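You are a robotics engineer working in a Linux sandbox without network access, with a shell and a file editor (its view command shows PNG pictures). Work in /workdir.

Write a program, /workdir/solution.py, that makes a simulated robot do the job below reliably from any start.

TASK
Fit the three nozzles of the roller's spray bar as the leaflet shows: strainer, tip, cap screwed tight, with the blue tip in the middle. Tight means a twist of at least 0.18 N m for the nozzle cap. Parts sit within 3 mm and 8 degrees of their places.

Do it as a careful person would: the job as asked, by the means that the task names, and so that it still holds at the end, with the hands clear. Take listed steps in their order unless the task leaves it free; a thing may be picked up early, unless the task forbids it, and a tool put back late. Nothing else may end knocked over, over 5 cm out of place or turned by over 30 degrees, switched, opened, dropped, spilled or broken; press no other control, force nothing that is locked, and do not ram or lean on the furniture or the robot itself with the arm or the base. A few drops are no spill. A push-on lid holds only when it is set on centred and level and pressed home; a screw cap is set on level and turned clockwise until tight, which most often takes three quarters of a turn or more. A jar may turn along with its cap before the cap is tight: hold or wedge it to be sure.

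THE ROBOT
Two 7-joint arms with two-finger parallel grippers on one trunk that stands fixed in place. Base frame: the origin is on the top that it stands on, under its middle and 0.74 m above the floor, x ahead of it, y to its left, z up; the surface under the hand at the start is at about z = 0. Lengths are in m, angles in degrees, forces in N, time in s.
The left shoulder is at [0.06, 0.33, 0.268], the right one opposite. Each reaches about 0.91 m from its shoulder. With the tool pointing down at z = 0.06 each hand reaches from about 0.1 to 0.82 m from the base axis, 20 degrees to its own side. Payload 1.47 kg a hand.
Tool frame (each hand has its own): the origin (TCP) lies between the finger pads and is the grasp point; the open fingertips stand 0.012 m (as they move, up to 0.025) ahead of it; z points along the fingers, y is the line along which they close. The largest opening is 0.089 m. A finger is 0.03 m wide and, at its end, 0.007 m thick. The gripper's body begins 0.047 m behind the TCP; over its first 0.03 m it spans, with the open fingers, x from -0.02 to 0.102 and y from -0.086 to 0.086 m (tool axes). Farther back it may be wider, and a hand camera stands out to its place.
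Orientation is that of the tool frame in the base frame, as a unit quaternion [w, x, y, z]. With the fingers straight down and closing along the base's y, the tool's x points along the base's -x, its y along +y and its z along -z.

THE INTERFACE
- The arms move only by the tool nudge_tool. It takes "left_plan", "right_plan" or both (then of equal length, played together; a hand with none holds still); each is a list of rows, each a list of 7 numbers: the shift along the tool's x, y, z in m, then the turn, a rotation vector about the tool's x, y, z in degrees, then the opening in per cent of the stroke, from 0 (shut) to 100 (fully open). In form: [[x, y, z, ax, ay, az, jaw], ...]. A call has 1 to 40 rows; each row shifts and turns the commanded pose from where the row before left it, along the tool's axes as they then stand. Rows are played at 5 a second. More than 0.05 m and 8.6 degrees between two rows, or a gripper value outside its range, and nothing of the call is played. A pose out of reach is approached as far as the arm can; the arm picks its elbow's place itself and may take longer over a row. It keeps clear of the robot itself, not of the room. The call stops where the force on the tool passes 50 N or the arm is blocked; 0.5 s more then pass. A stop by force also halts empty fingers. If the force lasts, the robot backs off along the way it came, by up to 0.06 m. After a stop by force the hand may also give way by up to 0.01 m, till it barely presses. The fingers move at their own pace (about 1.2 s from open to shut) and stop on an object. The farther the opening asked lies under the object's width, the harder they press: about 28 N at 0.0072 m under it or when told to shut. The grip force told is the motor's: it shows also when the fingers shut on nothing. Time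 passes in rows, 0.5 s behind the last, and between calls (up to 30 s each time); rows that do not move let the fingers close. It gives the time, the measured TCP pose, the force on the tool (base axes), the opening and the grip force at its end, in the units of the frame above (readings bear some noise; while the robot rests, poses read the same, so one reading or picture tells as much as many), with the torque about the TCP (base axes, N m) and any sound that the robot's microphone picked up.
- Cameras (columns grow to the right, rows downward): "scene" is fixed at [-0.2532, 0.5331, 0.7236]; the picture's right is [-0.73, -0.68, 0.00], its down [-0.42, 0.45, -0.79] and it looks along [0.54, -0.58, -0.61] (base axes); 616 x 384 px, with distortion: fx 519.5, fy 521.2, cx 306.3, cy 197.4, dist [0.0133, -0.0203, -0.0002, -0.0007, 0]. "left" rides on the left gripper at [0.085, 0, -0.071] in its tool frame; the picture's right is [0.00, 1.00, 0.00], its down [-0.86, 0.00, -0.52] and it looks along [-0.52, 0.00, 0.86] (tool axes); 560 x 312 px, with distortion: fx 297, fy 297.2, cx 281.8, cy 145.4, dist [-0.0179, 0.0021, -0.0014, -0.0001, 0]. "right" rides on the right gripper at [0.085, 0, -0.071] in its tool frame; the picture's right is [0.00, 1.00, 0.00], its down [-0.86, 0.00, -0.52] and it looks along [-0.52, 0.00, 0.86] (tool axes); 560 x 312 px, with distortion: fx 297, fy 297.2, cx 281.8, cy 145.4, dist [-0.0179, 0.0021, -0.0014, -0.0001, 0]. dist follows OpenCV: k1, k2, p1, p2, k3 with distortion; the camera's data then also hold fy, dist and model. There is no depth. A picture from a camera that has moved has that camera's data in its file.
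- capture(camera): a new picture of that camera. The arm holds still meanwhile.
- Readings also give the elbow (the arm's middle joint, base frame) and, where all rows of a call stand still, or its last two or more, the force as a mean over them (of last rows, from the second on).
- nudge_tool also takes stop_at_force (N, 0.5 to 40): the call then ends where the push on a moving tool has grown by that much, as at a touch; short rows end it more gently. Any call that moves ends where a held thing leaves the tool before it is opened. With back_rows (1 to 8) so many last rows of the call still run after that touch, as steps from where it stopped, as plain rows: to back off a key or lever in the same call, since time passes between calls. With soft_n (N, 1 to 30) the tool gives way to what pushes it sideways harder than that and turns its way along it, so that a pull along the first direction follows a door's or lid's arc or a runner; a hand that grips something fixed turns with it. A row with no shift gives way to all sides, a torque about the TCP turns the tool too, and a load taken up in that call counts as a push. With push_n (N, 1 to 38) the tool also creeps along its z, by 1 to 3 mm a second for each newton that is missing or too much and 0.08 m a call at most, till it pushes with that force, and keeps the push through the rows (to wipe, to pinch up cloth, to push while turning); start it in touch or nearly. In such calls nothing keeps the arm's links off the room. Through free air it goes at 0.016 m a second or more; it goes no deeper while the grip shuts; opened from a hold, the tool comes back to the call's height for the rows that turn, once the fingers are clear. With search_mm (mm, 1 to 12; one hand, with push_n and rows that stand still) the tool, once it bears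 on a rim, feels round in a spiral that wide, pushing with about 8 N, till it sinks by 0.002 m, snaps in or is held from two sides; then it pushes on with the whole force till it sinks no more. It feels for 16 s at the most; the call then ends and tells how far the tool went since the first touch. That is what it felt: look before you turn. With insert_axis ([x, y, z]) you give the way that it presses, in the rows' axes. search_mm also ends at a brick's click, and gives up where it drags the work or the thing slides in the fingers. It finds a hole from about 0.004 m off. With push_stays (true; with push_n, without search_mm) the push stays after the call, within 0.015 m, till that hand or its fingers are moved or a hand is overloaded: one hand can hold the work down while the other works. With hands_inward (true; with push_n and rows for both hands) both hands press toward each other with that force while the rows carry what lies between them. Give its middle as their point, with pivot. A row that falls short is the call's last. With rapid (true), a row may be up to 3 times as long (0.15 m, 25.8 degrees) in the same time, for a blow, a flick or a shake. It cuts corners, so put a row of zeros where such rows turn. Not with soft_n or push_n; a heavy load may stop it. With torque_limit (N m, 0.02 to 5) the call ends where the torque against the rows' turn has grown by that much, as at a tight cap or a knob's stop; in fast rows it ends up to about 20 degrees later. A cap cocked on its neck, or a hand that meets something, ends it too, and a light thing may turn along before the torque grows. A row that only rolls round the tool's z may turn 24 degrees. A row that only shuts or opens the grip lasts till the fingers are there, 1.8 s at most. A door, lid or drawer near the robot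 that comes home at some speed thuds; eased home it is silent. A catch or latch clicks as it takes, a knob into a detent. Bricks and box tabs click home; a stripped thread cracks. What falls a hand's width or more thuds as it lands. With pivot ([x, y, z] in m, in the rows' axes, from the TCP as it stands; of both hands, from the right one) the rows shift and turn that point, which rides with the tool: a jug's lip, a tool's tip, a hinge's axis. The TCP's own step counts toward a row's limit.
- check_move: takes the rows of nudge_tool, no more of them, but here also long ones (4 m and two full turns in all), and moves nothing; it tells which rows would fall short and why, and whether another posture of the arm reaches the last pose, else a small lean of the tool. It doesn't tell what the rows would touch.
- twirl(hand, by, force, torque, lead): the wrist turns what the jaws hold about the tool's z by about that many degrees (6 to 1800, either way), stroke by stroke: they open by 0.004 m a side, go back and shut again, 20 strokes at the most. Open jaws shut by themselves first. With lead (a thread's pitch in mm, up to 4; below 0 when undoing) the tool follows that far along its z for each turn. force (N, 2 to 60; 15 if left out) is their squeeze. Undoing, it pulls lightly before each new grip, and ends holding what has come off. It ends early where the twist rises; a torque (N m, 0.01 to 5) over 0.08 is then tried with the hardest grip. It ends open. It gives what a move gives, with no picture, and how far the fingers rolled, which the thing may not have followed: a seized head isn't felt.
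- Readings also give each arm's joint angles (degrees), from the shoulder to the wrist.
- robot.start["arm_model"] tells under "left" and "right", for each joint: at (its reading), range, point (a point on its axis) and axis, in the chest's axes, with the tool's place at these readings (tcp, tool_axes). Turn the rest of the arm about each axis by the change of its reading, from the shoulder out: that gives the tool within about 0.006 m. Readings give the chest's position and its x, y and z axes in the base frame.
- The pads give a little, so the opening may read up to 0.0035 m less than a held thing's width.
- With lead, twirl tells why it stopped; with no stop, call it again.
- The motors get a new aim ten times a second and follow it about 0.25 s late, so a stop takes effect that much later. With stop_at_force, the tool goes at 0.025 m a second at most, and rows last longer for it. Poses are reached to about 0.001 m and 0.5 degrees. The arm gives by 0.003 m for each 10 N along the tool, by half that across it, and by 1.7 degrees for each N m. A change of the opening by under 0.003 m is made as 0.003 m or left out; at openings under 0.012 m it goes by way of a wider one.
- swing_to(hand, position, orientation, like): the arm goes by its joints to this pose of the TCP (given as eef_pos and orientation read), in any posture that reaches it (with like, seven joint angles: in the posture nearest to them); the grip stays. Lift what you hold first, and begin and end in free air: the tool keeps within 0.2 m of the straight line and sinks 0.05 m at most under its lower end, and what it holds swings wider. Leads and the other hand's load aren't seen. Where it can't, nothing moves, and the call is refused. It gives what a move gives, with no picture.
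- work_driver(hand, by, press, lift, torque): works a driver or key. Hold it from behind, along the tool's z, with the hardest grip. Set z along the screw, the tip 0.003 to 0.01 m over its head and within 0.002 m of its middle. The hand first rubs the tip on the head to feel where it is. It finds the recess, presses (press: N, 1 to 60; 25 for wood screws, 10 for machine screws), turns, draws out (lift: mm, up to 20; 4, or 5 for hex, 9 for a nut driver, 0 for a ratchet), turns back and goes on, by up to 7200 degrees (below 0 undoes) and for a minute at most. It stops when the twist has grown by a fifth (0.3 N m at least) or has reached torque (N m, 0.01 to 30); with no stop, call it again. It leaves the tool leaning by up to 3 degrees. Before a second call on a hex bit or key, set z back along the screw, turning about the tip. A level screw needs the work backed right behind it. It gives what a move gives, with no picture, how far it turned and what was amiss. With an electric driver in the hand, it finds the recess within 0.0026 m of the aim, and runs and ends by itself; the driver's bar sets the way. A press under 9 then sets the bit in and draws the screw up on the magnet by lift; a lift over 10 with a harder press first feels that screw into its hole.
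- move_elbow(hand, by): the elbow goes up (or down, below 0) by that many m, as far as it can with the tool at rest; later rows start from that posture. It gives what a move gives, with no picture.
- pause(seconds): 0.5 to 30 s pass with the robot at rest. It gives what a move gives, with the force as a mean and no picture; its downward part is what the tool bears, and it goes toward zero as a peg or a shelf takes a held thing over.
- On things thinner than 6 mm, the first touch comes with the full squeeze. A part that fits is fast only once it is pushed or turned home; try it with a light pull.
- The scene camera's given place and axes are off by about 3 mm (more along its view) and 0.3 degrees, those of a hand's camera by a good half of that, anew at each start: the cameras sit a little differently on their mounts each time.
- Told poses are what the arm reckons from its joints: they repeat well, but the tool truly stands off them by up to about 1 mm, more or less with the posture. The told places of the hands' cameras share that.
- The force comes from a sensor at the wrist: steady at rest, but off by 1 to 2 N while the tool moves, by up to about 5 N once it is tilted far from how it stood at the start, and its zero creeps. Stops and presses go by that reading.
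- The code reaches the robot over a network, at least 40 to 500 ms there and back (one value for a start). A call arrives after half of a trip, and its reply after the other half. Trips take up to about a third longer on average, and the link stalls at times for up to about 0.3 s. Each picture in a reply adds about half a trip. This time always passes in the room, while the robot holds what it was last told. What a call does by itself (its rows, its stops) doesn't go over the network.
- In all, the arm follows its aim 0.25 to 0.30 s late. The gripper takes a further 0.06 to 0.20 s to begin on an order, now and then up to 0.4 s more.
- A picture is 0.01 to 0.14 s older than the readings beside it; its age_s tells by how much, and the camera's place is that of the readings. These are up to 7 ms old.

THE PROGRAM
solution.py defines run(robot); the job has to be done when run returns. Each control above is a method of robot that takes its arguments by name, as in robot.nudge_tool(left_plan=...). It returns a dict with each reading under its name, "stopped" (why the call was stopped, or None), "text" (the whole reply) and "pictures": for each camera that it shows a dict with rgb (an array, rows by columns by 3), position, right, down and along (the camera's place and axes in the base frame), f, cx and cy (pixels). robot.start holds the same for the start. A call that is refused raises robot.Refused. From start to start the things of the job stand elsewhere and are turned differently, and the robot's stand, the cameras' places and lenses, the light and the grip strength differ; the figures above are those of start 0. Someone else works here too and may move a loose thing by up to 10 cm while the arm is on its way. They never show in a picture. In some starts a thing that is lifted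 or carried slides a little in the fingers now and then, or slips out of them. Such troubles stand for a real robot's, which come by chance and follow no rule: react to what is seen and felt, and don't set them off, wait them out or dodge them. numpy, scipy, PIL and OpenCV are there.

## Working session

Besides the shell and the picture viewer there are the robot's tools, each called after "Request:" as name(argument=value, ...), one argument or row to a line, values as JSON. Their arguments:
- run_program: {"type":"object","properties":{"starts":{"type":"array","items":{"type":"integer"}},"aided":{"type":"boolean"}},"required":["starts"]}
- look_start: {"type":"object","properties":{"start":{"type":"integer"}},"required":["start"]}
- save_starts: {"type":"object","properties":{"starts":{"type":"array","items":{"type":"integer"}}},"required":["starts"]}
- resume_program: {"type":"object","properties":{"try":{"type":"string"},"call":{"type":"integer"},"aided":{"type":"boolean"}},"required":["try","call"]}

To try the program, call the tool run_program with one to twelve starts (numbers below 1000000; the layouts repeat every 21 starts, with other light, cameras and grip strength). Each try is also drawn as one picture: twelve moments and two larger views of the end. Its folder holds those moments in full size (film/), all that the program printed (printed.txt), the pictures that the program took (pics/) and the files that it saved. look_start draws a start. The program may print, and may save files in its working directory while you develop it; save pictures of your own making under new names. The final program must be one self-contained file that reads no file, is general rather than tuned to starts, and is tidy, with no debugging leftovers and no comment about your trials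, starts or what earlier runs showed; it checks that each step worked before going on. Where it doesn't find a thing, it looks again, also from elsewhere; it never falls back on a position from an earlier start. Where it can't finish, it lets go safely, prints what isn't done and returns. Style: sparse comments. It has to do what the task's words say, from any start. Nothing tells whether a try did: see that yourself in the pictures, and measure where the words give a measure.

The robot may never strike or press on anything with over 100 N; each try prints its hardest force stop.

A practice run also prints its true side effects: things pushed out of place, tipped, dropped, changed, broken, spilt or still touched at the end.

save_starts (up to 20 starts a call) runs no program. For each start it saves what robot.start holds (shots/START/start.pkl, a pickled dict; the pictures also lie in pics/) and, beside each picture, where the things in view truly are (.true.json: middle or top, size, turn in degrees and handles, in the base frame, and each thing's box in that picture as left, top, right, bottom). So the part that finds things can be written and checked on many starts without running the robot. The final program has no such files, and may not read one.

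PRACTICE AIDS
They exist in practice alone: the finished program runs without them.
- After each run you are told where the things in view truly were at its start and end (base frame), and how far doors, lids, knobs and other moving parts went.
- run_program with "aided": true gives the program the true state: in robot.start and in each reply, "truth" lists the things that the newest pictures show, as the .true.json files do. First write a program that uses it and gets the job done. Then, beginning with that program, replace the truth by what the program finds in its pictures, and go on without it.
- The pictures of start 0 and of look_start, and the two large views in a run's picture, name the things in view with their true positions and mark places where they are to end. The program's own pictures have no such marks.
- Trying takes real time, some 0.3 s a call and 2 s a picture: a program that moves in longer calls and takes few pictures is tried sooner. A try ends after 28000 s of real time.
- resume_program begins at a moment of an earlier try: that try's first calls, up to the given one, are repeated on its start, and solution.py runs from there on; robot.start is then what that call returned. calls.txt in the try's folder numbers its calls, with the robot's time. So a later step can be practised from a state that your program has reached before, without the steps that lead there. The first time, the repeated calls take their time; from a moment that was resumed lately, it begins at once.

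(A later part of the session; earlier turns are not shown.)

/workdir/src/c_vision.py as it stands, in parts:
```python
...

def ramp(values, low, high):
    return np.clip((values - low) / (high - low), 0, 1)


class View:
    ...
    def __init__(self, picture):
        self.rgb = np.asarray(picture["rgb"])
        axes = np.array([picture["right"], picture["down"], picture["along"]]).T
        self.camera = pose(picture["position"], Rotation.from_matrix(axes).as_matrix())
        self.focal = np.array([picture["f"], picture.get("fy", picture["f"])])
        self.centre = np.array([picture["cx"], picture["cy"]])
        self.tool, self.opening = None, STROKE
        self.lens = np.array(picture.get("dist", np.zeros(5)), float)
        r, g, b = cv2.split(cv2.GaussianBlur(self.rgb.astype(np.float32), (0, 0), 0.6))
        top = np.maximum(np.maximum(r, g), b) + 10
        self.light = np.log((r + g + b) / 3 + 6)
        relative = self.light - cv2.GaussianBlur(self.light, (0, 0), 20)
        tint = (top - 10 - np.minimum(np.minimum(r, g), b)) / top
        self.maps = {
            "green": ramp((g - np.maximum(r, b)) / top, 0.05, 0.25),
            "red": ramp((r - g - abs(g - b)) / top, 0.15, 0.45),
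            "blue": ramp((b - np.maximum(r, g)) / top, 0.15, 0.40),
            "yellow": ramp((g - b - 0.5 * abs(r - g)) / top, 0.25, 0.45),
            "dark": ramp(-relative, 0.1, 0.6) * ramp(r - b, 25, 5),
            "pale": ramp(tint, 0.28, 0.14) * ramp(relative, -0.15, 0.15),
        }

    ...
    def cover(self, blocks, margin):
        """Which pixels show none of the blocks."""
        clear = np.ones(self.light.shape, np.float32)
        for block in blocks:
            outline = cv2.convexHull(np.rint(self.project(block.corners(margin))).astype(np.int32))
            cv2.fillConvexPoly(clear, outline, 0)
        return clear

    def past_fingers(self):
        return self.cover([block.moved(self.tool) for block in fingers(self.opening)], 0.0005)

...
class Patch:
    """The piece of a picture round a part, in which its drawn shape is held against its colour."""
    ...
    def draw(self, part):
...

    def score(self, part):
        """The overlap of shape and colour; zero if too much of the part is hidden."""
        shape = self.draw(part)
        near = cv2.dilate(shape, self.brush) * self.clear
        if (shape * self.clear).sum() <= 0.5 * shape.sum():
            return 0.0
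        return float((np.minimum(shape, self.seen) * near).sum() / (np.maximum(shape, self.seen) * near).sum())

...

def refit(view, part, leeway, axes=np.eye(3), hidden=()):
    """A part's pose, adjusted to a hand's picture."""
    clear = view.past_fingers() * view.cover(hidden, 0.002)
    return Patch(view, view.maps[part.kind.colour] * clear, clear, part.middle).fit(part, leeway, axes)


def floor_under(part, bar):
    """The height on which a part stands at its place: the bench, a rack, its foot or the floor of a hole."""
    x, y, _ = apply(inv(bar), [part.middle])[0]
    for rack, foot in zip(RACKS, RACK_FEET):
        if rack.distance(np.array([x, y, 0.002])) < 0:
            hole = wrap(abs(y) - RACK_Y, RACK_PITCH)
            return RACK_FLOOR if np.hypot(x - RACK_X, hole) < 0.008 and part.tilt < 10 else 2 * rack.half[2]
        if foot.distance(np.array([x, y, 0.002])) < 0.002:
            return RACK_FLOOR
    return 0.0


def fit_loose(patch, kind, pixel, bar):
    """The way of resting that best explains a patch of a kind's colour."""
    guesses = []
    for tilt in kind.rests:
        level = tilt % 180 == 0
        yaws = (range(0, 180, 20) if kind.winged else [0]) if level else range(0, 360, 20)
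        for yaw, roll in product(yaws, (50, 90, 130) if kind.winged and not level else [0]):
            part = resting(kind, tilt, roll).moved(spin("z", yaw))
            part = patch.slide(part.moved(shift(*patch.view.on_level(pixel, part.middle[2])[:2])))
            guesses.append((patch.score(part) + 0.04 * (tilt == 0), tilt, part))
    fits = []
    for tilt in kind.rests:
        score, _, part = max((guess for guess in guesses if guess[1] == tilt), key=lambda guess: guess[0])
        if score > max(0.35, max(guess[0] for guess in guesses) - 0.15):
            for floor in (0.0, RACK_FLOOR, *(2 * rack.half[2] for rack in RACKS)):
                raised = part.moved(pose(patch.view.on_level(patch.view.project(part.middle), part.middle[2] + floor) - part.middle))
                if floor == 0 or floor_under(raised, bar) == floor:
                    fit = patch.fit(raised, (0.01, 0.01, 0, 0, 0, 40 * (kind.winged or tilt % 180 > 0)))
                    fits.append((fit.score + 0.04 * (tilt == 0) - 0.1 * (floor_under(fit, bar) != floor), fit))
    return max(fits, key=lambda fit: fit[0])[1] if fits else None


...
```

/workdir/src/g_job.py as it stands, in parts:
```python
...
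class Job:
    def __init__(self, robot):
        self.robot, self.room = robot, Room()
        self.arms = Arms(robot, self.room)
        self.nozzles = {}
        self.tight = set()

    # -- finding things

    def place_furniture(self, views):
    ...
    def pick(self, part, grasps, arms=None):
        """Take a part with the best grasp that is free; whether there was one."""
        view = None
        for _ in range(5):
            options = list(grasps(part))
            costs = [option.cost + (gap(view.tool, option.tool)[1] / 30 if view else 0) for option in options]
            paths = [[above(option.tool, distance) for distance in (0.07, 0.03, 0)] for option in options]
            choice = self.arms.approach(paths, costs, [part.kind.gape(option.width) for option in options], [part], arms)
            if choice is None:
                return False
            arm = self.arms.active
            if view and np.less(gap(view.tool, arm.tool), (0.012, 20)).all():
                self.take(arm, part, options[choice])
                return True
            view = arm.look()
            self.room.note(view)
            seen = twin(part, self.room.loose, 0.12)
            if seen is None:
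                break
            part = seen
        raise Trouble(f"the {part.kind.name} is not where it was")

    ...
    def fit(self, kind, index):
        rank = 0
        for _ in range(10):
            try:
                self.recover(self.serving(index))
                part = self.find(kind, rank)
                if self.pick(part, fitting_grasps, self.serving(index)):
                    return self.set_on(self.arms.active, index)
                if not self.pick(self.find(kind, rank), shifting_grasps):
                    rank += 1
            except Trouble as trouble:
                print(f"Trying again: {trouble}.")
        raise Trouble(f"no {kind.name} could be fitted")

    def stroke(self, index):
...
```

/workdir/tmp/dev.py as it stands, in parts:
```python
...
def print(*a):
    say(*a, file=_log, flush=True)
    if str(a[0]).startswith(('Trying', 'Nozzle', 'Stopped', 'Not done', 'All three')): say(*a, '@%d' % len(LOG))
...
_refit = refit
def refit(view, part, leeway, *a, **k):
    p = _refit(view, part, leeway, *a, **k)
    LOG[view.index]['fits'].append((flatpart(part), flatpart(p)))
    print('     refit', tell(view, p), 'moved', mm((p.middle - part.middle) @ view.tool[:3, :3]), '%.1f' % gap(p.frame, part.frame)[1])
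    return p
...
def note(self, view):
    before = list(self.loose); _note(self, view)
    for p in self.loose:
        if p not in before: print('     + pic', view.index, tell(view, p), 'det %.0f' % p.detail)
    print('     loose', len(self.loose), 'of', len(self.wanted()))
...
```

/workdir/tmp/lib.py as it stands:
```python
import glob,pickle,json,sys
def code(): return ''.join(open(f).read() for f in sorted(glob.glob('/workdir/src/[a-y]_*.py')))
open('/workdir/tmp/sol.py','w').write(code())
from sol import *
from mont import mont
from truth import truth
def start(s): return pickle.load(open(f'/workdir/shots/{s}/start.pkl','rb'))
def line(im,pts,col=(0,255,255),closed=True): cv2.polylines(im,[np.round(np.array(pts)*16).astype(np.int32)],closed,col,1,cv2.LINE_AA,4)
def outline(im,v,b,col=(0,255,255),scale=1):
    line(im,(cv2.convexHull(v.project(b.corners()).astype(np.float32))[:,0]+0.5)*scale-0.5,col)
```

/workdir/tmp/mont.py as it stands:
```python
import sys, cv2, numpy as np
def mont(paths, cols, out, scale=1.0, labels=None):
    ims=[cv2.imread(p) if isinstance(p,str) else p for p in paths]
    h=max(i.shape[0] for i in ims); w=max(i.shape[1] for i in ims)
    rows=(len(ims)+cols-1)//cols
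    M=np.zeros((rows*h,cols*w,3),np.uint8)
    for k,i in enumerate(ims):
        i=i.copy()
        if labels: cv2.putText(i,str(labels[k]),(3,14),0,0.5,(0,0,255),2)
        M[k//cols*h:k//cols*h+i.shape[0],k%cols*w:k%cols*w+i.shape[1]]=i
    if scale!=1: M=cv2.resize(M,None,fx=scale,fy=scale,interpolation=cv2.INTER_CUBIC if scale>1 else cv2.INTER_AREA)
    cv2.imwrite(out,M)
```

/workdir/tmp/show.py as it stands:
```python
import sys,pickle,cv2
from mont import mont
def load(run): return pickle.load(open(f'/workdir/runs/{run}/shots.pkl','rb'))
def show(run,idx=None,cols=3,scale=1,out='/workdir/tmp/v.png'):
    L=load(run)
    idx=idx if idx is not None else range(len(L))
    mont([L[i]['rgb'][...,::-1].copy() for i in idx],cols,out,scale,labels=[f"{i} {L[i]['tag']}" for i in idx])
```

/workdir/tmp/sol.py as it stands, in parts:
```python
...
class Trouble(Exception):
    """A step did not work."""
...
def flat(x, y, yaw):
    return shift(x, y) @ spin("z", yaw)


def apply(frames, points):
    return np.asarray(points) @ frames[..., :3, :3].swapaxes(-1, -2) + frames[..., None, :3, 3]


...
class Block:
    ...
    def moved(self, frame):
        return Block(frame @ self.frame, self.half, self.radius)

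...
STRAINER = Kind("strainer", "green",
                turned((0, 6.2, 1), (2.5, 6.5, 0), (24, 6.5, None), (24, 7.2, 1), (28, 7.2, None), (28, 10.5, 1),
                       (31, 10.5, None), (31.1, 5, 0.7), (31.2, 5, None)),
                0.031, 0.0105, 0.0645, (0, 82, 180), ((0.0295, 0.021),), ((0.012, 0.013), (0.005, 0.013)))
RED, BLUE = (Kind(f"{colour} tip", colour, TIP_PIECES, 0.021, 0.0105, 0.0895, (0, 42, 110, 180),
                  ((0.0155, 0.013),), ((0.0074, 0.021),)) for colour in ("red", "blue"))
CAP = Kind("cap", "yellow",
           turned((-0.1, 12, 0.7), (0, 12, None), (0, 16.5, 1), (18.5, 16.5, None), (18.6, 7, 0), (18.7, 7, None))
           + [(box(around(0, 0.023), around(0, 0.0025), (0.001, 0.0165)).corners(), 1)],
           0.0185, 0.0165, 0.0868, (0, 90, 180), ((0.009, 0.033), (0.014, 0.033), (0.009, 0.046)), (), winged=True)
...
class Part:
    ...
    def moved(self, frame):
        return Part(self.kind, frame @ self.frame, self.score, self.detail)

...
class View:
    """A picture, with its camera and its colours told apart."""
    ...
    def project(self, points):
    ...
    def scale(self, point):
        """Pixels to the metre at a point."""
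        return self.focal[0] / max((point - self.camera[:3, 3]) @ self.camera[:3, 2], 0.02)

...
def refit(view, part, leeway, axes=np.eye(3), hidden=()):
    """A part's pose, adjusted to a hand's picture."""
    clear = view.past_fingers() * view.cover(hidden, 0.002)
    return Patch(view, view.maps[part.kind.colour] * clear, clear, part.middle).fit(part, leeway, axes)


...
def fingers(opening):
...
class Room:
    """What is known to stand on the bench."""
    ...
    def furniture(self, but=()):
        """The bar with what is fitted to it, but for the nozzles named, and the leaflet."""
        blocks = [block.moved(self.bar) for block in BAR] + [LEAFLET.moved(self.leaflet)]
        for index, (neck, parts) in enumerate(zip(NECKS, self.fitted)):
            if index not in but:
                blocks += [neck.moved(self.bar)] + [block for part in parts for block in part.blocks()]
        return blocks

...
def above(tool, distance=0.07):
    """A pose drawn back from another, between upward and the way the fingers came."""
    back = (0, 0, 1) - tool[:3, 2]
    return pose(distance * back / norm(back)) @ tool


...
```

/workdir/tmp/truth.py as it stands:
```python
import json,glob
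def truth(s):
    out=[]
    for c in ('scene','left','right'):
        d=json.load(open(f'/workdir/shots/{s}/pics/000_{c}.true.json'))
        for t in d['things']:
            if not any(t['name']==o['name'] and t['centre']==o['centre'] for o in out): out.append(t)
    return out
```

```bash
cd /workdir && grep -n "" runs/019_start0/log.txt | sed -n '/pic 15 /,/pic 24 /p' | cut -d: -f2- | cut -c1-190; cd tmp; cat > view.py <<'E'
from lib import *
from show import load
import sys
K={k.name:k for k in (STRAINER,RED,BLUE,CAP)}
def part(t): return Part(K[t[0]],*t[1:])
def view(c):
    v=View(c); v.tool,v.opening=c['tool'],c['opening']; return v
def overlay(c,parts,S=3,size=(420,330),centre=None,mask=False):
    v=view(c); im=cv2.resize(v.rgb[...,::-1],None,fx=S,fy=S,interpolation=cv2.INTER_CUBIC)
    if mask and parts:
        m=cv2.resize(v.maps[parts[0].kind.colour],None,fx=S,fy=S); im=np.dstack([(m*255).astype(np.uint8)]*3)
    for b in fingers(v.opening): outline(im,v,b.moved(v.tool),(255,128,0),S)
    for p in parts:
        for pts,sh in p.kind.pieces:
            line(im,(cv2.convexHull(v.project(apply(p.frame,pts)).astype(np.float32))[:,0]+0.5)*S-0.5,(255,0,255))
    if size is None: return im
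    return cv2.getRectSubPix(im,size,tuple((v.project(parts[0].middle) if centre is None else np.array(centre))*S))
if __name__=='__main__':
    L=load(sys.argv[1]); ims=[]; lab=[]
    for a in sys.argv[2:]:
        k=int(a.rstrip('mf')); c=L[k]; lab.append(f"{k} {c['tag']}")
        if a.endswith('f') or not c['fits']:
            nxt=L[min(k+1,len(L)-1)]; ims.append(cv2.resize(overlay(c,[part(t) for t in nxt['loose']],1,None),(560,312)))
        else: ims.append(overlay(c,[part(c['fits'][-1][1])],mask=a.endswith('m')))
    mont(ims,3,'/workdir/tmp/v.png',labels=lab)
E
python view.py 019_start0 16 17 18 18m 22 49
```

```text
   pic 15 look_from call 62
     + pic 0 strainer [256.1 102.9  15.5] tilt 0 yaw 0 sc 0.82 | err(tool) [-0.3 -2.9  0.4] tilt 0 yaw -150.0 det 508
     + pic 0 strainer [222.1 -88.6  15.5] tilt 0 yaw 0 sc 0.81 | err(tool) [-0.3 -1.4  0.4] tilt 0 yaw -124.0 det 713
     + pic 0 red tip [ 378.4 -305.8   10.5] tilt 0 yaw 0 sc 0.86 | err(tool) [-0.  -0.2  0.6] tilt 0 yaw -60.0 det 588
     + pic 0 cap [157.5 -83.3   9.4] tilt 0 yaw 58 sc 0.76 | err(tool) [-0.2 -1.7 -0.6] tilt 0 yaw 57.0 det 678
     + pic 0 cap [290.1 -11.    9.5] tilt 180 yaw -82 sc 0.71 | err(tool) [ 1.1 -2.1  0.3] tilt 0 yaw 100.0 det 625
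     + pic 0 cap [383.1  47.6  16.7] tilt 90 yaw 83 sc 0.80 | err(tool) [ 5.   1.4 -5.9] tilt 0 yaw -75.0 det 520
     loose 6 of 9
     + pic 1 strainer [ 98.9 127.2  15.5] tilt 0 yaw 0 sc 0.82 | err(tool) [-0.4 -1.2  0.3] tilt 0 yaw -104.0 det 474
     + pic 1 strainer [256.3 101.6  15.5] tilt 0 yaw 0 sc 0.77 | err(tool) [-0.1 -1.6  0.6] tilt 0 yaw -150.0 det 412
     + pic 1 strainer [222.6 -89.5  15.5] tilt 0 yaw 0 sc 0.80 | err(tool) [ 0.1 -0.5  0.8] tilt 0 yaw -124.0 det 569
     + pic 1 red tip [  70.7 -174.2   10.5] tilt 0 yaw 0 sc 0.76 | err(tool) [-0.5 -0.8  0.2] tilt 0 yaw -18.0 det 718
     + pic 1 cap [158.3 -84.2   9.5] tilt 180 yaw -123 sc 0.74 | err(tool) [ 0.5 -0.8 -0.2] tilt 0 yaw 57.0 det 629
     + pic 1 blue tip [230.8  30.9  10.5] tilt 0 yaw 0 sc 0.75 | err(tool) [-0.5 -1.9  0.2] tilt 0 yaw 2.0 det 485
     loose 9 of 9
     + pic 2 strainer [255.4  99.1  15.5] tilt 0 yaw 0 sc 0.81 | err(tool) [ 0.1 -0.9  0.8] tilt 0 yaw -150.0 det 663
     + pic 2 strainer [ 98.8 125.5  15.5] tilt 0 yaw 0 sc 0.84 | err(tool) [-0.2 -0.5  0.5] tilt 0 yaw -104.0 det 726
     + pic 2 cap [157.2 -85.2   9.4] tilt 0 yaw 60 sc 0.85 | err(tool) [ 0.8 -0.2  0.2] tilt 0 yaw 57.0 det 518
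     loose 9 of 9
     + pic 3 strainer [221.5 -90.4  15.5] tilt 0 yaw 0 sc 0.77 | err(tool) [ 0.1 -0.4  0.7] tilt 0 yaw -124.0 det 484
     + pic 3 strainer [255.7  99.6  15.5] tilt 0 yaw 0 sc 0.79 | err(tool) [-0.1 -0.4  0.6] tilt 0 yaw -150.0 det 678
     + pic 3 strainer [100.1 125.8  15.5] tilt 0 yaw 0 sc 0.81 | err(tool) [-1.1 -0.2 -0.3] tilt 0 yaw -104.0 det 520
     + pic 3 cap [157.1 -84.9   9.4] tilt 0 yaw 58 sc 0.82 | err(tool) [0.9 0.  0.3] tilt 0 yaw 57.0 det 447
     + pic 3 cap [383.   49.5   9.4] tilt 0 yaw 104 sc 0.76 | err(tool) [ 0.3  0.5 -0.2] tilt 0 yaw -75.0 det 671
     + pic 3 blue tip [230.4  29.5  10.5] tilt 0 yaw 0 sc 0.79 | err(tool) [0.2 0.5 0.8] tilt 0 yaw 2.0 det 603
     loose 9 of 9
 > find strainer 0
   c63 110.6 r swing  [164.4 -90.  148.8] yaw 0.2 q [ 96 -36   1 168 -45  62 123] w 88.9 F [ 0.3 -0.7  0. ] Mz 0.09  
   pic 16 look_from call 65
     + pic 16 strainer [255.9 101.4  15.5] tilt 0 yaw 0 sc 0.81 | err(tool) [-0.4 -1.4  0.3] tilt 0 yaw -150.0 det 721
     + pic 16 strainer [222.  -89.5  15.5] tilt 0 yaw 0 sc 0.85 | err(tool) [-0.3 -0.5  0.4] tilt 0 yaw -124.0 det 1208
     + pic 16 cap [157.8 -84.7   9.3] tilt 0 yaw 57 sc 0.85 | err(tool) [ 0.  -0.3 -0.4] tilt 0 yaw 57.0 det 1186
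     + pic 16 cap [290.1 -12.5   9.3] tilt 0 yaw 98 sc 0.79 | err(tool) [ 1.1 -0.5  0.4] tilt 0 yaw 100.0 det 945
     + pic 16 blue tip [230.7  30.6  10.5] tilt 0 yaw 0 sc 0.77 | err(tool) [-0.6 -1.6  0.2] tilt 0 yaw 2.0 det 952
     loose 9 of 9
 > pick strainer fitting_grasps 
   c66 114.5 r nudge 1 [164.4 -90.  148.8] yaw 0.2 q [ 96 -36   1 168 -45  62 123] w 31.9 F [ 0.4 -0.8  0. ] Mz 0.09  
   c67 116.3 r swing  [222.3 -89.7 120.3] yaw -45.3 q [ 55 -26   1 161   0  45 101] w 31.9 F [-0.2 -0.3 -0.2] Mz 0.0  
   pic 17 pick call 69
     + pic 17 strainer [222.1 -89.5  15.5] tilt 0 yaw 0 sc 0.85 | err(tool) [-0.3 -0.4  0.5] tilt 0 yaw -124.0 det 1375
     + pic 17 red tip [  70.2 -174.    10.5] tilt 0 yaw 0 sc 0.92 | err(tool) [-1.3 -0.1  0.5] tilt 0 yaw -18.0 det 684
     + pic 17 cap [289.1 -12.5   9.4] tilt 180 yaw -80 sc 0.58 | err(tool) [-0.3 -0.4 -0.5] tilt 0 yaw 100.0 det 1044
     + pic 17 blue tip [230.7  30.2  10.5] tilt 0 yaw 0 sc 0.67 | err(tool) [-1.1 -0.6  0.5] tilt 0 yaw 2.0 det 794
     loose 9 of 9
   c70 119.6 r swing  [222.3 -89.6 120.4] yaw -45.0 q [ 55 -26   1 161   0  45 101] w 31.9 F [-0.1 -0.4 -0.3] Mz 0.0  
 > take right strainer 
   c71 125.1 r nudge 24 5 [221.9 -89.2  50.3] yaw -45.1 q [ 55 -13   2 166   1  27 100] w 31.9 F [-0.1 -0.4 -0.1] Mz 0.0  
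   pic 18 take call 73
     refit strainer [221.5 -88.9  15.5] tilt 0 yaw 0 sc 0.00 | err(tool) [-41.4  68.2   0.3] tilt 0 yaw -125.0 moved [-0.9 -0.1  0. ] 0.0
   c74 128.1 r nudge 5 [221.8 -90.  120.4] yaw -45.2 q [ 54 -26   2 161   1  46 100] w 31.9 F [-0.1 -0.5 -0.5] Mz 0.0  
Trying again: the strainer is not between the fingers.
 > find strainer 0
   c75 129.9 r nudge 1 [221.8 -89.8 120.2] yaw -45.2 q [ 54 -26   2 161   1  45 100] w 88.9 F [-0.2 -0.4 -0.3] Mz 0.0  
   c76 131.7 r swing  [164.8 -89.3 148.7] yaw 0.0 q [ 96 -36   0 168 -45  62 123] w 88.9 F [ 0.2 -0.9  0.2] Mz 0.09  
   pic 19 look_from call 78
     + pic 19 strainer [256.  101.1  15.5] tilt 0 yaw 0 sc 0.81 | err(tool) [-0.3 -1.1  0.4] tilt 0 yaw -150.0 det 724
     + pic 19 strainer [299.3 -70.2  15.5] tilt 0 yaw 0 sc 0.82 | err(tool) [-0.1  0.2  0.6] tilt 0 yaw -125.0 det 1010
     + pic 19 cap [290.3 -12.7   9.3] tilt 0 yaw 98 sc 0.79 | err(tool) [ 1.2 -0.3  0.5] tilt 0 yaw 100.0 det 948
     + pic 19 cap [157.8 -85.    9.3] tilt 0 yaw 57 sc 0.85 | err(tool) [ 0.1 -0.  -0.4] tilt 0 yaw 57.0 det 1187
     + pic 19 blue tip [230.7  30.2  10.5] tilt 0 yaw 0 sc 0.78 | err(tool) [-0.5 -1.2  0.2] tilt 0 yaw 2.0 det 954
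     loose 9 of 9
   c79 135.0 r swing  [241.7 -70.3 148.3] yaw -0.0 q [ 72 -30   3 165 -53  47 113] w 88.9 F [ 0.2 -0.9  0.1] Mz 0.11  
   pic 20 look_from call 81
     + pic 20 strainer [255.3 101.   15.5] tilt 0 yaw 0 sc 0.83 | err(tool) [-0.9 -1.  -0.1] tilt 0 yaw -150.0 det 819
     + pic 20 strainer [299.  -70.2  15.5] tilt 0 yaw 0 sc 0.83 | err(tool) [-0.3  0.2  0.4] tilt 0 yaw -125.0 det 1210
     + pic 20 red tip [ 377.4 -306.3   10.5] tilt 0 yaw 0 sc 0.96 | err(tool) [-0.7  0.3  0. ] tilt 0 yaw -60.0 det 565
     + pic 20 cap [289.  -12.8   9.3] tilt 0 yaw 99 sc 0.67 | err(tool) [ 0.2 -0.2 -0.3] tilt 0 yaw 100.0 det 1132
     loose 9 of 9
 > pick strainer fitting_grasps 
   c82 139.3 r nudge 1 [241.5 -70.3 148.4] yaw 0.0 q [ 72 -30   3 165 -54  47 114] w 32.3 F [ 0.4 -0.8  0.2] Mz 0.11  
   c83 141.4 r swing  [291.4 -70.5 122.1] yaw 0.1 q [ 47 -14   1 151   0  43  48] w 32.3 F [-0.3 -0.5 -0.2] Mz 0.01  
   pic 21 pick call 85
     + pic 21 strainer [255.3 101.6  15.5] tilt 0 yaw 0 sc 0.77 | err(tool) [-0.7 -1.6  0.5] tilt 0 yaw -150.0 det 698
     + pic 21 strainer [ 55.8 153.2   8.7] tilt 82 yaw -20 sc 0.82 | err(tool) [-43.2 -27.3   7.2] tilt 0 yaw -104.0 det 292
     + pic 21 blue tip [230.3  30.7  10.5] tilt 0 yaw 0 sc 0.84 | err(tool) [-0.7 -1.7  0.5] tilt 0 yaw 2.0 det 839
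     loose 10 of 9
   c86 144.6 r swing  [291.1 -70.2 122.3] yaw 0.1 q [ 48 -14   1 151   0  43  48] w 32.3 F [-0.3 -0.3 -0.2] Mz 0.01  
 > take right strainer 
   c87 150.1 r nudge 24 5 [291.3 -70.4  52.6] yaw 0.1 q [ 47  -2   2 154   0  29  48] w 32.3 F [-0.2 -0.4  0. ] Mz 0.0  
   pic 22 take call 89
     refit strainer [299.  -70.2  15.5] tilt 0 yaw 0 sc 0.00 | err(tool) [-0.   0.2  0.5] tilt 0 yaw -125.0 moved [0. 0. 0.] 0.0
   c90 153.1 r nudge 5 [290.6 -70.  122.4] yaw 0.1 q [ 46 -14   2 151   0  43  48] w 32.3 F [-0.2 -0.5  0.1] Mz 0.0  
Trying again: the strainer is not between the fingers.
 > find strainer 0
   c91 155.0 r nudge 1 [290.9 -70.  122.2] yaw 0.0 q [ 46 -14   2 151   1  43  48] w 88.9 F [-0.1 -0.2 -0.3] Mz 0.0  
   c92 157.1 r swing  [241.6 -70.1 148.9] yaw 0.2 q [ 72 -30   3 165 -53  47 113] w 88.9 F [ 0.4 -1.1  0.3] Mz 0.12  
   pic 23 look_from call 94
     + pic 23 strainer [255.6 101.2  15.5] tilt 0 yaw 0 sc 0.83 | err(tool) [-0.6 -1.2  0.2] tilt 0 yaw -150.0 det 821
     + pic 23 strainer [299.2 -69.9  15.5] tilt 0 yaw 0 sc 0.85 | err(tool) [-0.2 -0.1  0.5] tilt 0 yaw -125.0 det 1208
     + pic 23 red tip [ 377.7 -305.7   10.5] tilt 0 yaw 0 sc 0.95 | err(tool) [-0.5 -0.3  0.2] tilt 0 yaw -60.0 det 565
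     + pic 23 cap [289.3 -12.8   9.3] tilt 0 yaw 99 sc 0.67 | err(tool) [ 0.5 -0.2 -0.1] tilt 0 yaw 100.0 det 1132
     loose 10 of 9
 > pick strainer fitting_grasps 
   c95 161.2 r nudge 1 [241.9 -70.1 148.7] yaw 0.2 q [ 72 -30   3 165 -53  47 113] w 32.3 F [ 0.3 -0.9  0.3] Mz 0.11  
   c96 163.3 r swing  [291.7 -70.1 122. ] yaw 0.0 q [ 47 -14   1 151   1  43  48] w 32.3 F [-0.2 -0.6  0. ] Mz -0.01  
   pic 24 pick call 98
```

View /workdir/tmp/v.png

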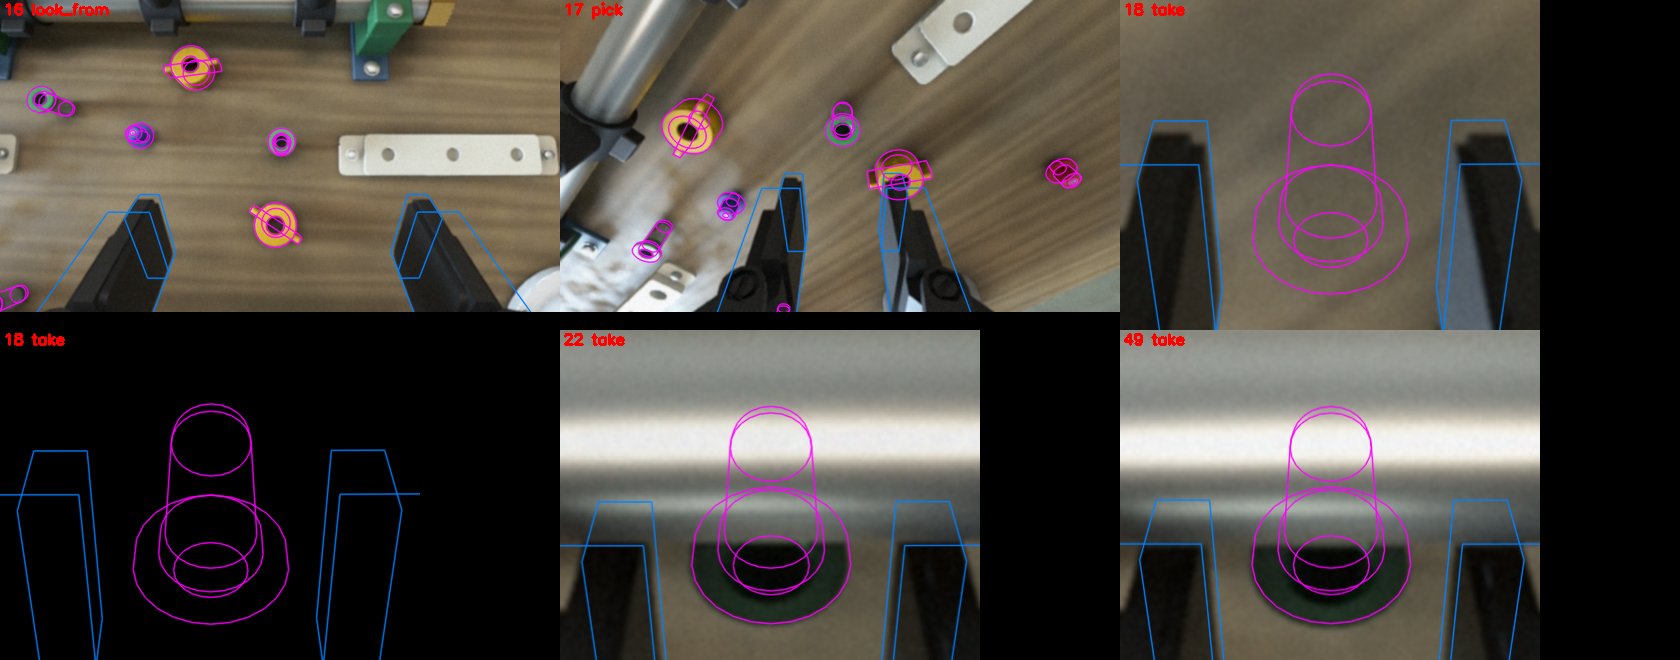

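```bash
cd /workdir/tmp && cat > t13.py <<'E'
from view import *
L=load('019_start0'); ims=[]
for k,c3,yaw in ((17,(0.289,-0.0128,0),100),(16,(0.158,-0.085,0),57),(20,(0.289,-0.0128,0),100),(3,(0.383,0.049,0),-75)):
    c=L[k]; v=view(c); p=refit(v,Part(CAP,flat(*c3[:2],yaw)),(0.003,0.003,0,0,0,10)); S=max(3,int(7000/v.scale(p.middle)))
    print(k,p.score,p.middle)
    im=cv2.resize(v.rgb[...,::-1],None,fx=S,fy=S,interpolation=cv2.INTER_CUBIC)
    ims+=[cv2.getRectSubPix(im,(420,330),tuple(v.project(p.middle)*S)),overlay(c,[p],S),overlay(c,[p],S,mask=True)]
mont(ims,3,'v.png')
E
python t13.py
```

```text
17 0.5043339729309082 [ 0.28896398 -0.01298935  0.00925   ]
16 0.8517300486564636 [ 0.15775256 -0.08473007  0.00925   ]
20 0.6682253479957581 [ 0.2889217  -0.01295154  0.00925   ]
3 0.7612526416778564 [0.38296409 0.04947946 0.00925   ]
```

View /workdir/tmp/v.png

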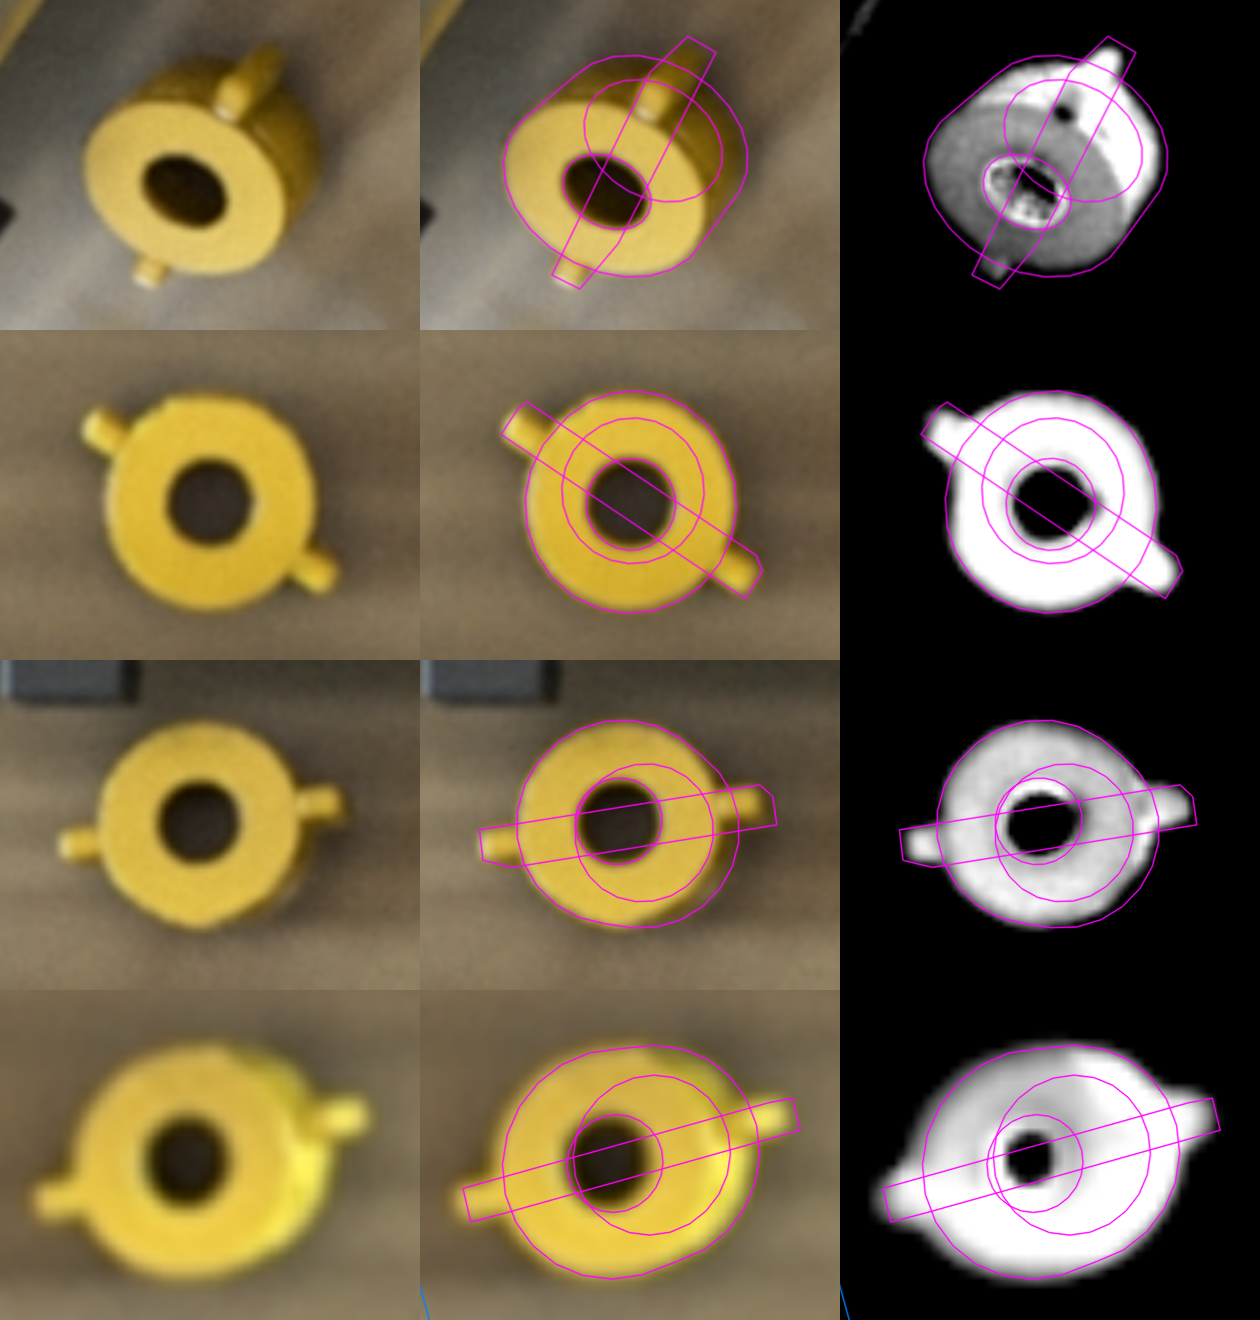

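```bash
cd /workdir && cat > tmp/ed.py <<'E'
def sub(f,a,b):
    f='/workdir/src/'+f if '/' not in f else f
    s=open(f).read(); assert s.count(a)==1,(f,a,s.count(a)); open(f,'w').write(s.replace(a,b))
def cut(f,a,b,new):
    f='/workdir/src/'+f if '/' not in f else f
    s=open(f).read(); i=s.index(a); j=s.index(b,i) if b else len(s); open(f,'w').write(s[:i]+new+s[j:])
E
cd tmp; python - <<'E'
from ed import *
f='c_vision.py'
sub(f,'''            "yellow": ramp((g - b - 0.5 * abs(r - g)) / top, 0.25, 0.45),''','''            "yellow": ramp((g - b - 0.5 * abs(r - g)) / np.clip(top, 0.7 * usual, 1.2 * usual), 0.28, 0.46),''')
sub(f,"        self.light = np.log","        usual = np.percentile(top, 60)\n        self.light = np.log")
sub(f,'''    def score(self, part):
        """The overlap of shape and colour; zero if too much of the part is hidden."""
        shape = self.draw(part)
        near = cv2.dilate(shape, self.brush) * self.clear
        if (shape * self.clear).sum() <= 0.5 * shape.sum():
            return 0.0
''','''    def shows(self, shape):
        return (shape * self.clear).sum() > 0.5 * shape.sum()

    def score(self, part):
        """The overlap of shape and colour; zero if too much of the part is hidden."""
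        shape = self.draw(part)
        near = cv2.dilate(shape, self.brush) * self.clear
        if not self.shows(shape):
            return 0.0
''')
cut(f,'def refit','def floor_under','''def refit(view, part, leeway, axes=np.eye(3), hidden=()):
    """A part's pose, adjusted to a hand's picture; as it was if the picture cannot show it."""
    clear = view.past_fingers() * view.cover(hidden, 0.002)
    patch = Patch(view, view.maps[part.kind.colour] * clear, clear, part.middle)
    return patch.fit(part, leeway, axes) if patch.shows(patch.draw(part)) else part


''')
sub(f,"guesses.append((patch.score(part) + 0.04 * (tilt == 0), tilt, part))","guesses.append((patch.score(part) + UPRIGHT_BONUS * (tilt == 0), tilt, part))")
sub(f,"fit.score + 0.04 * (tilt == 0)","fit.score + UPRIGHT_BONUS * (tilt == 0)")
sub(f,"def ramp(","UPRIGHT_BONUS = 0.04\n\n\ndef ramp(")
f='g_job.py'
sub(f,"        self.tight = set()\n","        self.tight = set()\n        self.chance = np.random.default_rng(0)\n        self.setbacks = 0\n")
sub(f,"            paths = [[above(option","            costs += 0.5 * self.setbacks * self.chance.random(len(costs)) * (view is None)\n            paths = [[above(option")
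sub(f,"        rank = 0\n        for _ in range(10):","        rank = self.setbacks = 0\n        for _ in range(12):")
sub(f,'''                print(f"Trying again: {trouble}.")
        raise Trouble(f"no {kind.name}''','''                print(f"Trying again: {trouble}.")
                self.setbacks += 1
        raise Trouble(f"no {kind.name}''')
sub('/workdir/tmp/dev.py',"        if p not in before: print(","        if p not in before and (p.detail > 1100 or p.tilt > 5 or p.score < 0.65): print(")
E
python t13.py; cat > t14.py <<'E'
from view import *
import collections
KINDS={'nozzle strainer':STRAINER,'red spray tip':RED,'blue spray tip':BLUE,'nozzle cap':CAP}
st=collections.defaultdict(list)
for run in sys.argv[1:]:
    L=load(run); fin=L[0].get('final')
    for k,c in enumerate(L[:26] if run.startswith('019') else L):
        if c['tag'] not in('look_from','pick') or (fin and k>6): continue
        room=Room(*(fin or (c['bar'],c['leaflet']))); room.fitted=[[part(t) for t in f] for f in c['fitted']]
        T=[t for t in (c['truth'] if isinstance(c['truth'],list) else c['truth']['things']) if t['name'] in KINDS]
        room.note(view(c))
        for p in room.loose:
            e=[norm(p.middle-t['centre']) if KINDS[t['name']] is p.kind else 9 for t in T]+[9]; i=int(np.argmin(e))
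            ok=e[i]<0.005 and abs(p.tilt-T[i]['tilt'])<8
            st[p.kind.name].append((p.score,ok))
            if not ok: print(run,k,p.kind.name,'err %.0f tilt %.0f/%s sc %.2f det %.0f'%(e[i]*1e3,p.tilt,T[i]['tilt'] if e[i]<9 else '-',p.score,p.detail))
for k,v in st.items(): v=np.array(v); print(k,len(v),int((1-v[:,1]).sum()),np.percentile(v[:,0],(5,25,50)).round(2))
E
python t14.py 019_start0 017_start8 017_start15 017_start18 017_start7 017_start12
```

```text
17 0.7646897435188293 [ 0.28903313 -0.01273956  0.00925   ]
16 0.8848822116851807 [ 0.15780633 -0.08460417  0.00925   ]
20 0.8052205443382263 [ 0.28890246 -0.01274549  0.00925   ]
3 0.8455407619476318 [0.38300557 0.04906    0.00925   ]
019_start0 0 strainer err 125 tilt 82/0 sc 0.74 det 388
019_start0 1 cap err 5 tilt 0/0 sc 0.89 det 454
019_start0 2 strainer err 10 tilt 82/0 sc 0.85 det 491
019_start0 7 strainer err 39 tilt 82/0 sc 0.86 det 431
019_start0 7 cap err 9 tilt 90/0 sc 0.63 det 1369
019_start0 8 strainer err 29 tilt 82/0 sc 0.80 det 1012
019_start0 9 strainer err 44 tilt 82/0 sc 0.79 det 374
019_start0 13 strainer err 41 tilt 82/0 sc 0.86 det 423
019_start0 13 cap err 9 tilt 90/0 sc 0.64 det 1365
019_start0 15 strainer err 42 tilt 82/0 sc 0.79 det 376
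019_start0 20 cap err 9 tilt 90/0 sc 0.74 det 844
019_start0 21 strainer err 28 tilt 82/0 sc 0.76 det 1229
019_start0 21 strainer err 52 tilt 82/0 sc 0.82 det 292
019_start0 21 cap err 9 tilt 90/0 sc 0.68 det 1275
019_start0 23 cap err 9 tilt 90/0 sc 0.73 det 845
019_start0 24 strainer err 28 tilt 82/0 sc 0.77 det 1227
019_start0 24 strainer err 52 tilt 82/0 sc 0.82 det 291
019_start0 24 cap err 9 tilt 90/0 sc 0.68 det 1273
017_start8 4 blue tip err 5 tilt 110/110 sc 0.82 det 501
017_start15 0 strainer err 26 tilt 82/0 sc 0.74 det 508
017_start15 5 strainer err 16 tilt 0/0 sc 0.84 det 486
017_start15 5 cap err 11 tilt 90/0 sc 0.68 det 420
017_start18 0 red tip err 2 tilt 110/42 sc 0.87 det 643
017_start18 4 red tip err 4 tilt 0/42 sc 0.84 det 613
017_start18 6 strainer err 5 tilt 0/0 sc 0.83 det 438
017_start7 0 strainer err 27 tilt 82/0 sc 0.77 det 369
017_start7 2 cap err 10 tilt 90/0 sc 0.76 det 519
strainer 100 15 [0.75 0.77 0.8 ]
red tip 50 2 [0.69 0.86 0.88]
cap 105 9 [0.67 0.77 0.83]
blue tip 34 1 [0.65 0.73 0.79]
```

```bash
cd /workdir/tmp && cat > t15.py <<'E'
from view import *
ims=[];lab=[]
for a in sys.argv[1:]:
    run,k=a.split(':'); L=load(run); c=L[int(k)]; fin=L[0].get('final')
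    room=Room(*(fin or (c['bar'],c['leaflet']))); room.fitted=[[part(t) for t in f] for f in c['fitted']]; v=view(c); room.note(v)
    for p in room.loose:
        if p.tilt>5:
            S=max(2,int(3500/v.scale(p.middle)))
            im=overlay(c,[p],S,None); 
            for b in room.furniture(): outline(im,v,b,(0,255,255),S)
            ims.append(cv2.getRectSubPix(im,(330,260),tuple(v.project(p.middle)*S))); lab.append(a[4:])
mont(ims,4,'v.png',labels=lab)
E
python t15.py 019_start0:{0,2,7,8,20,21} 017_start15:5 017_start18:0 017_start7:2
```

```text
(no output)
```

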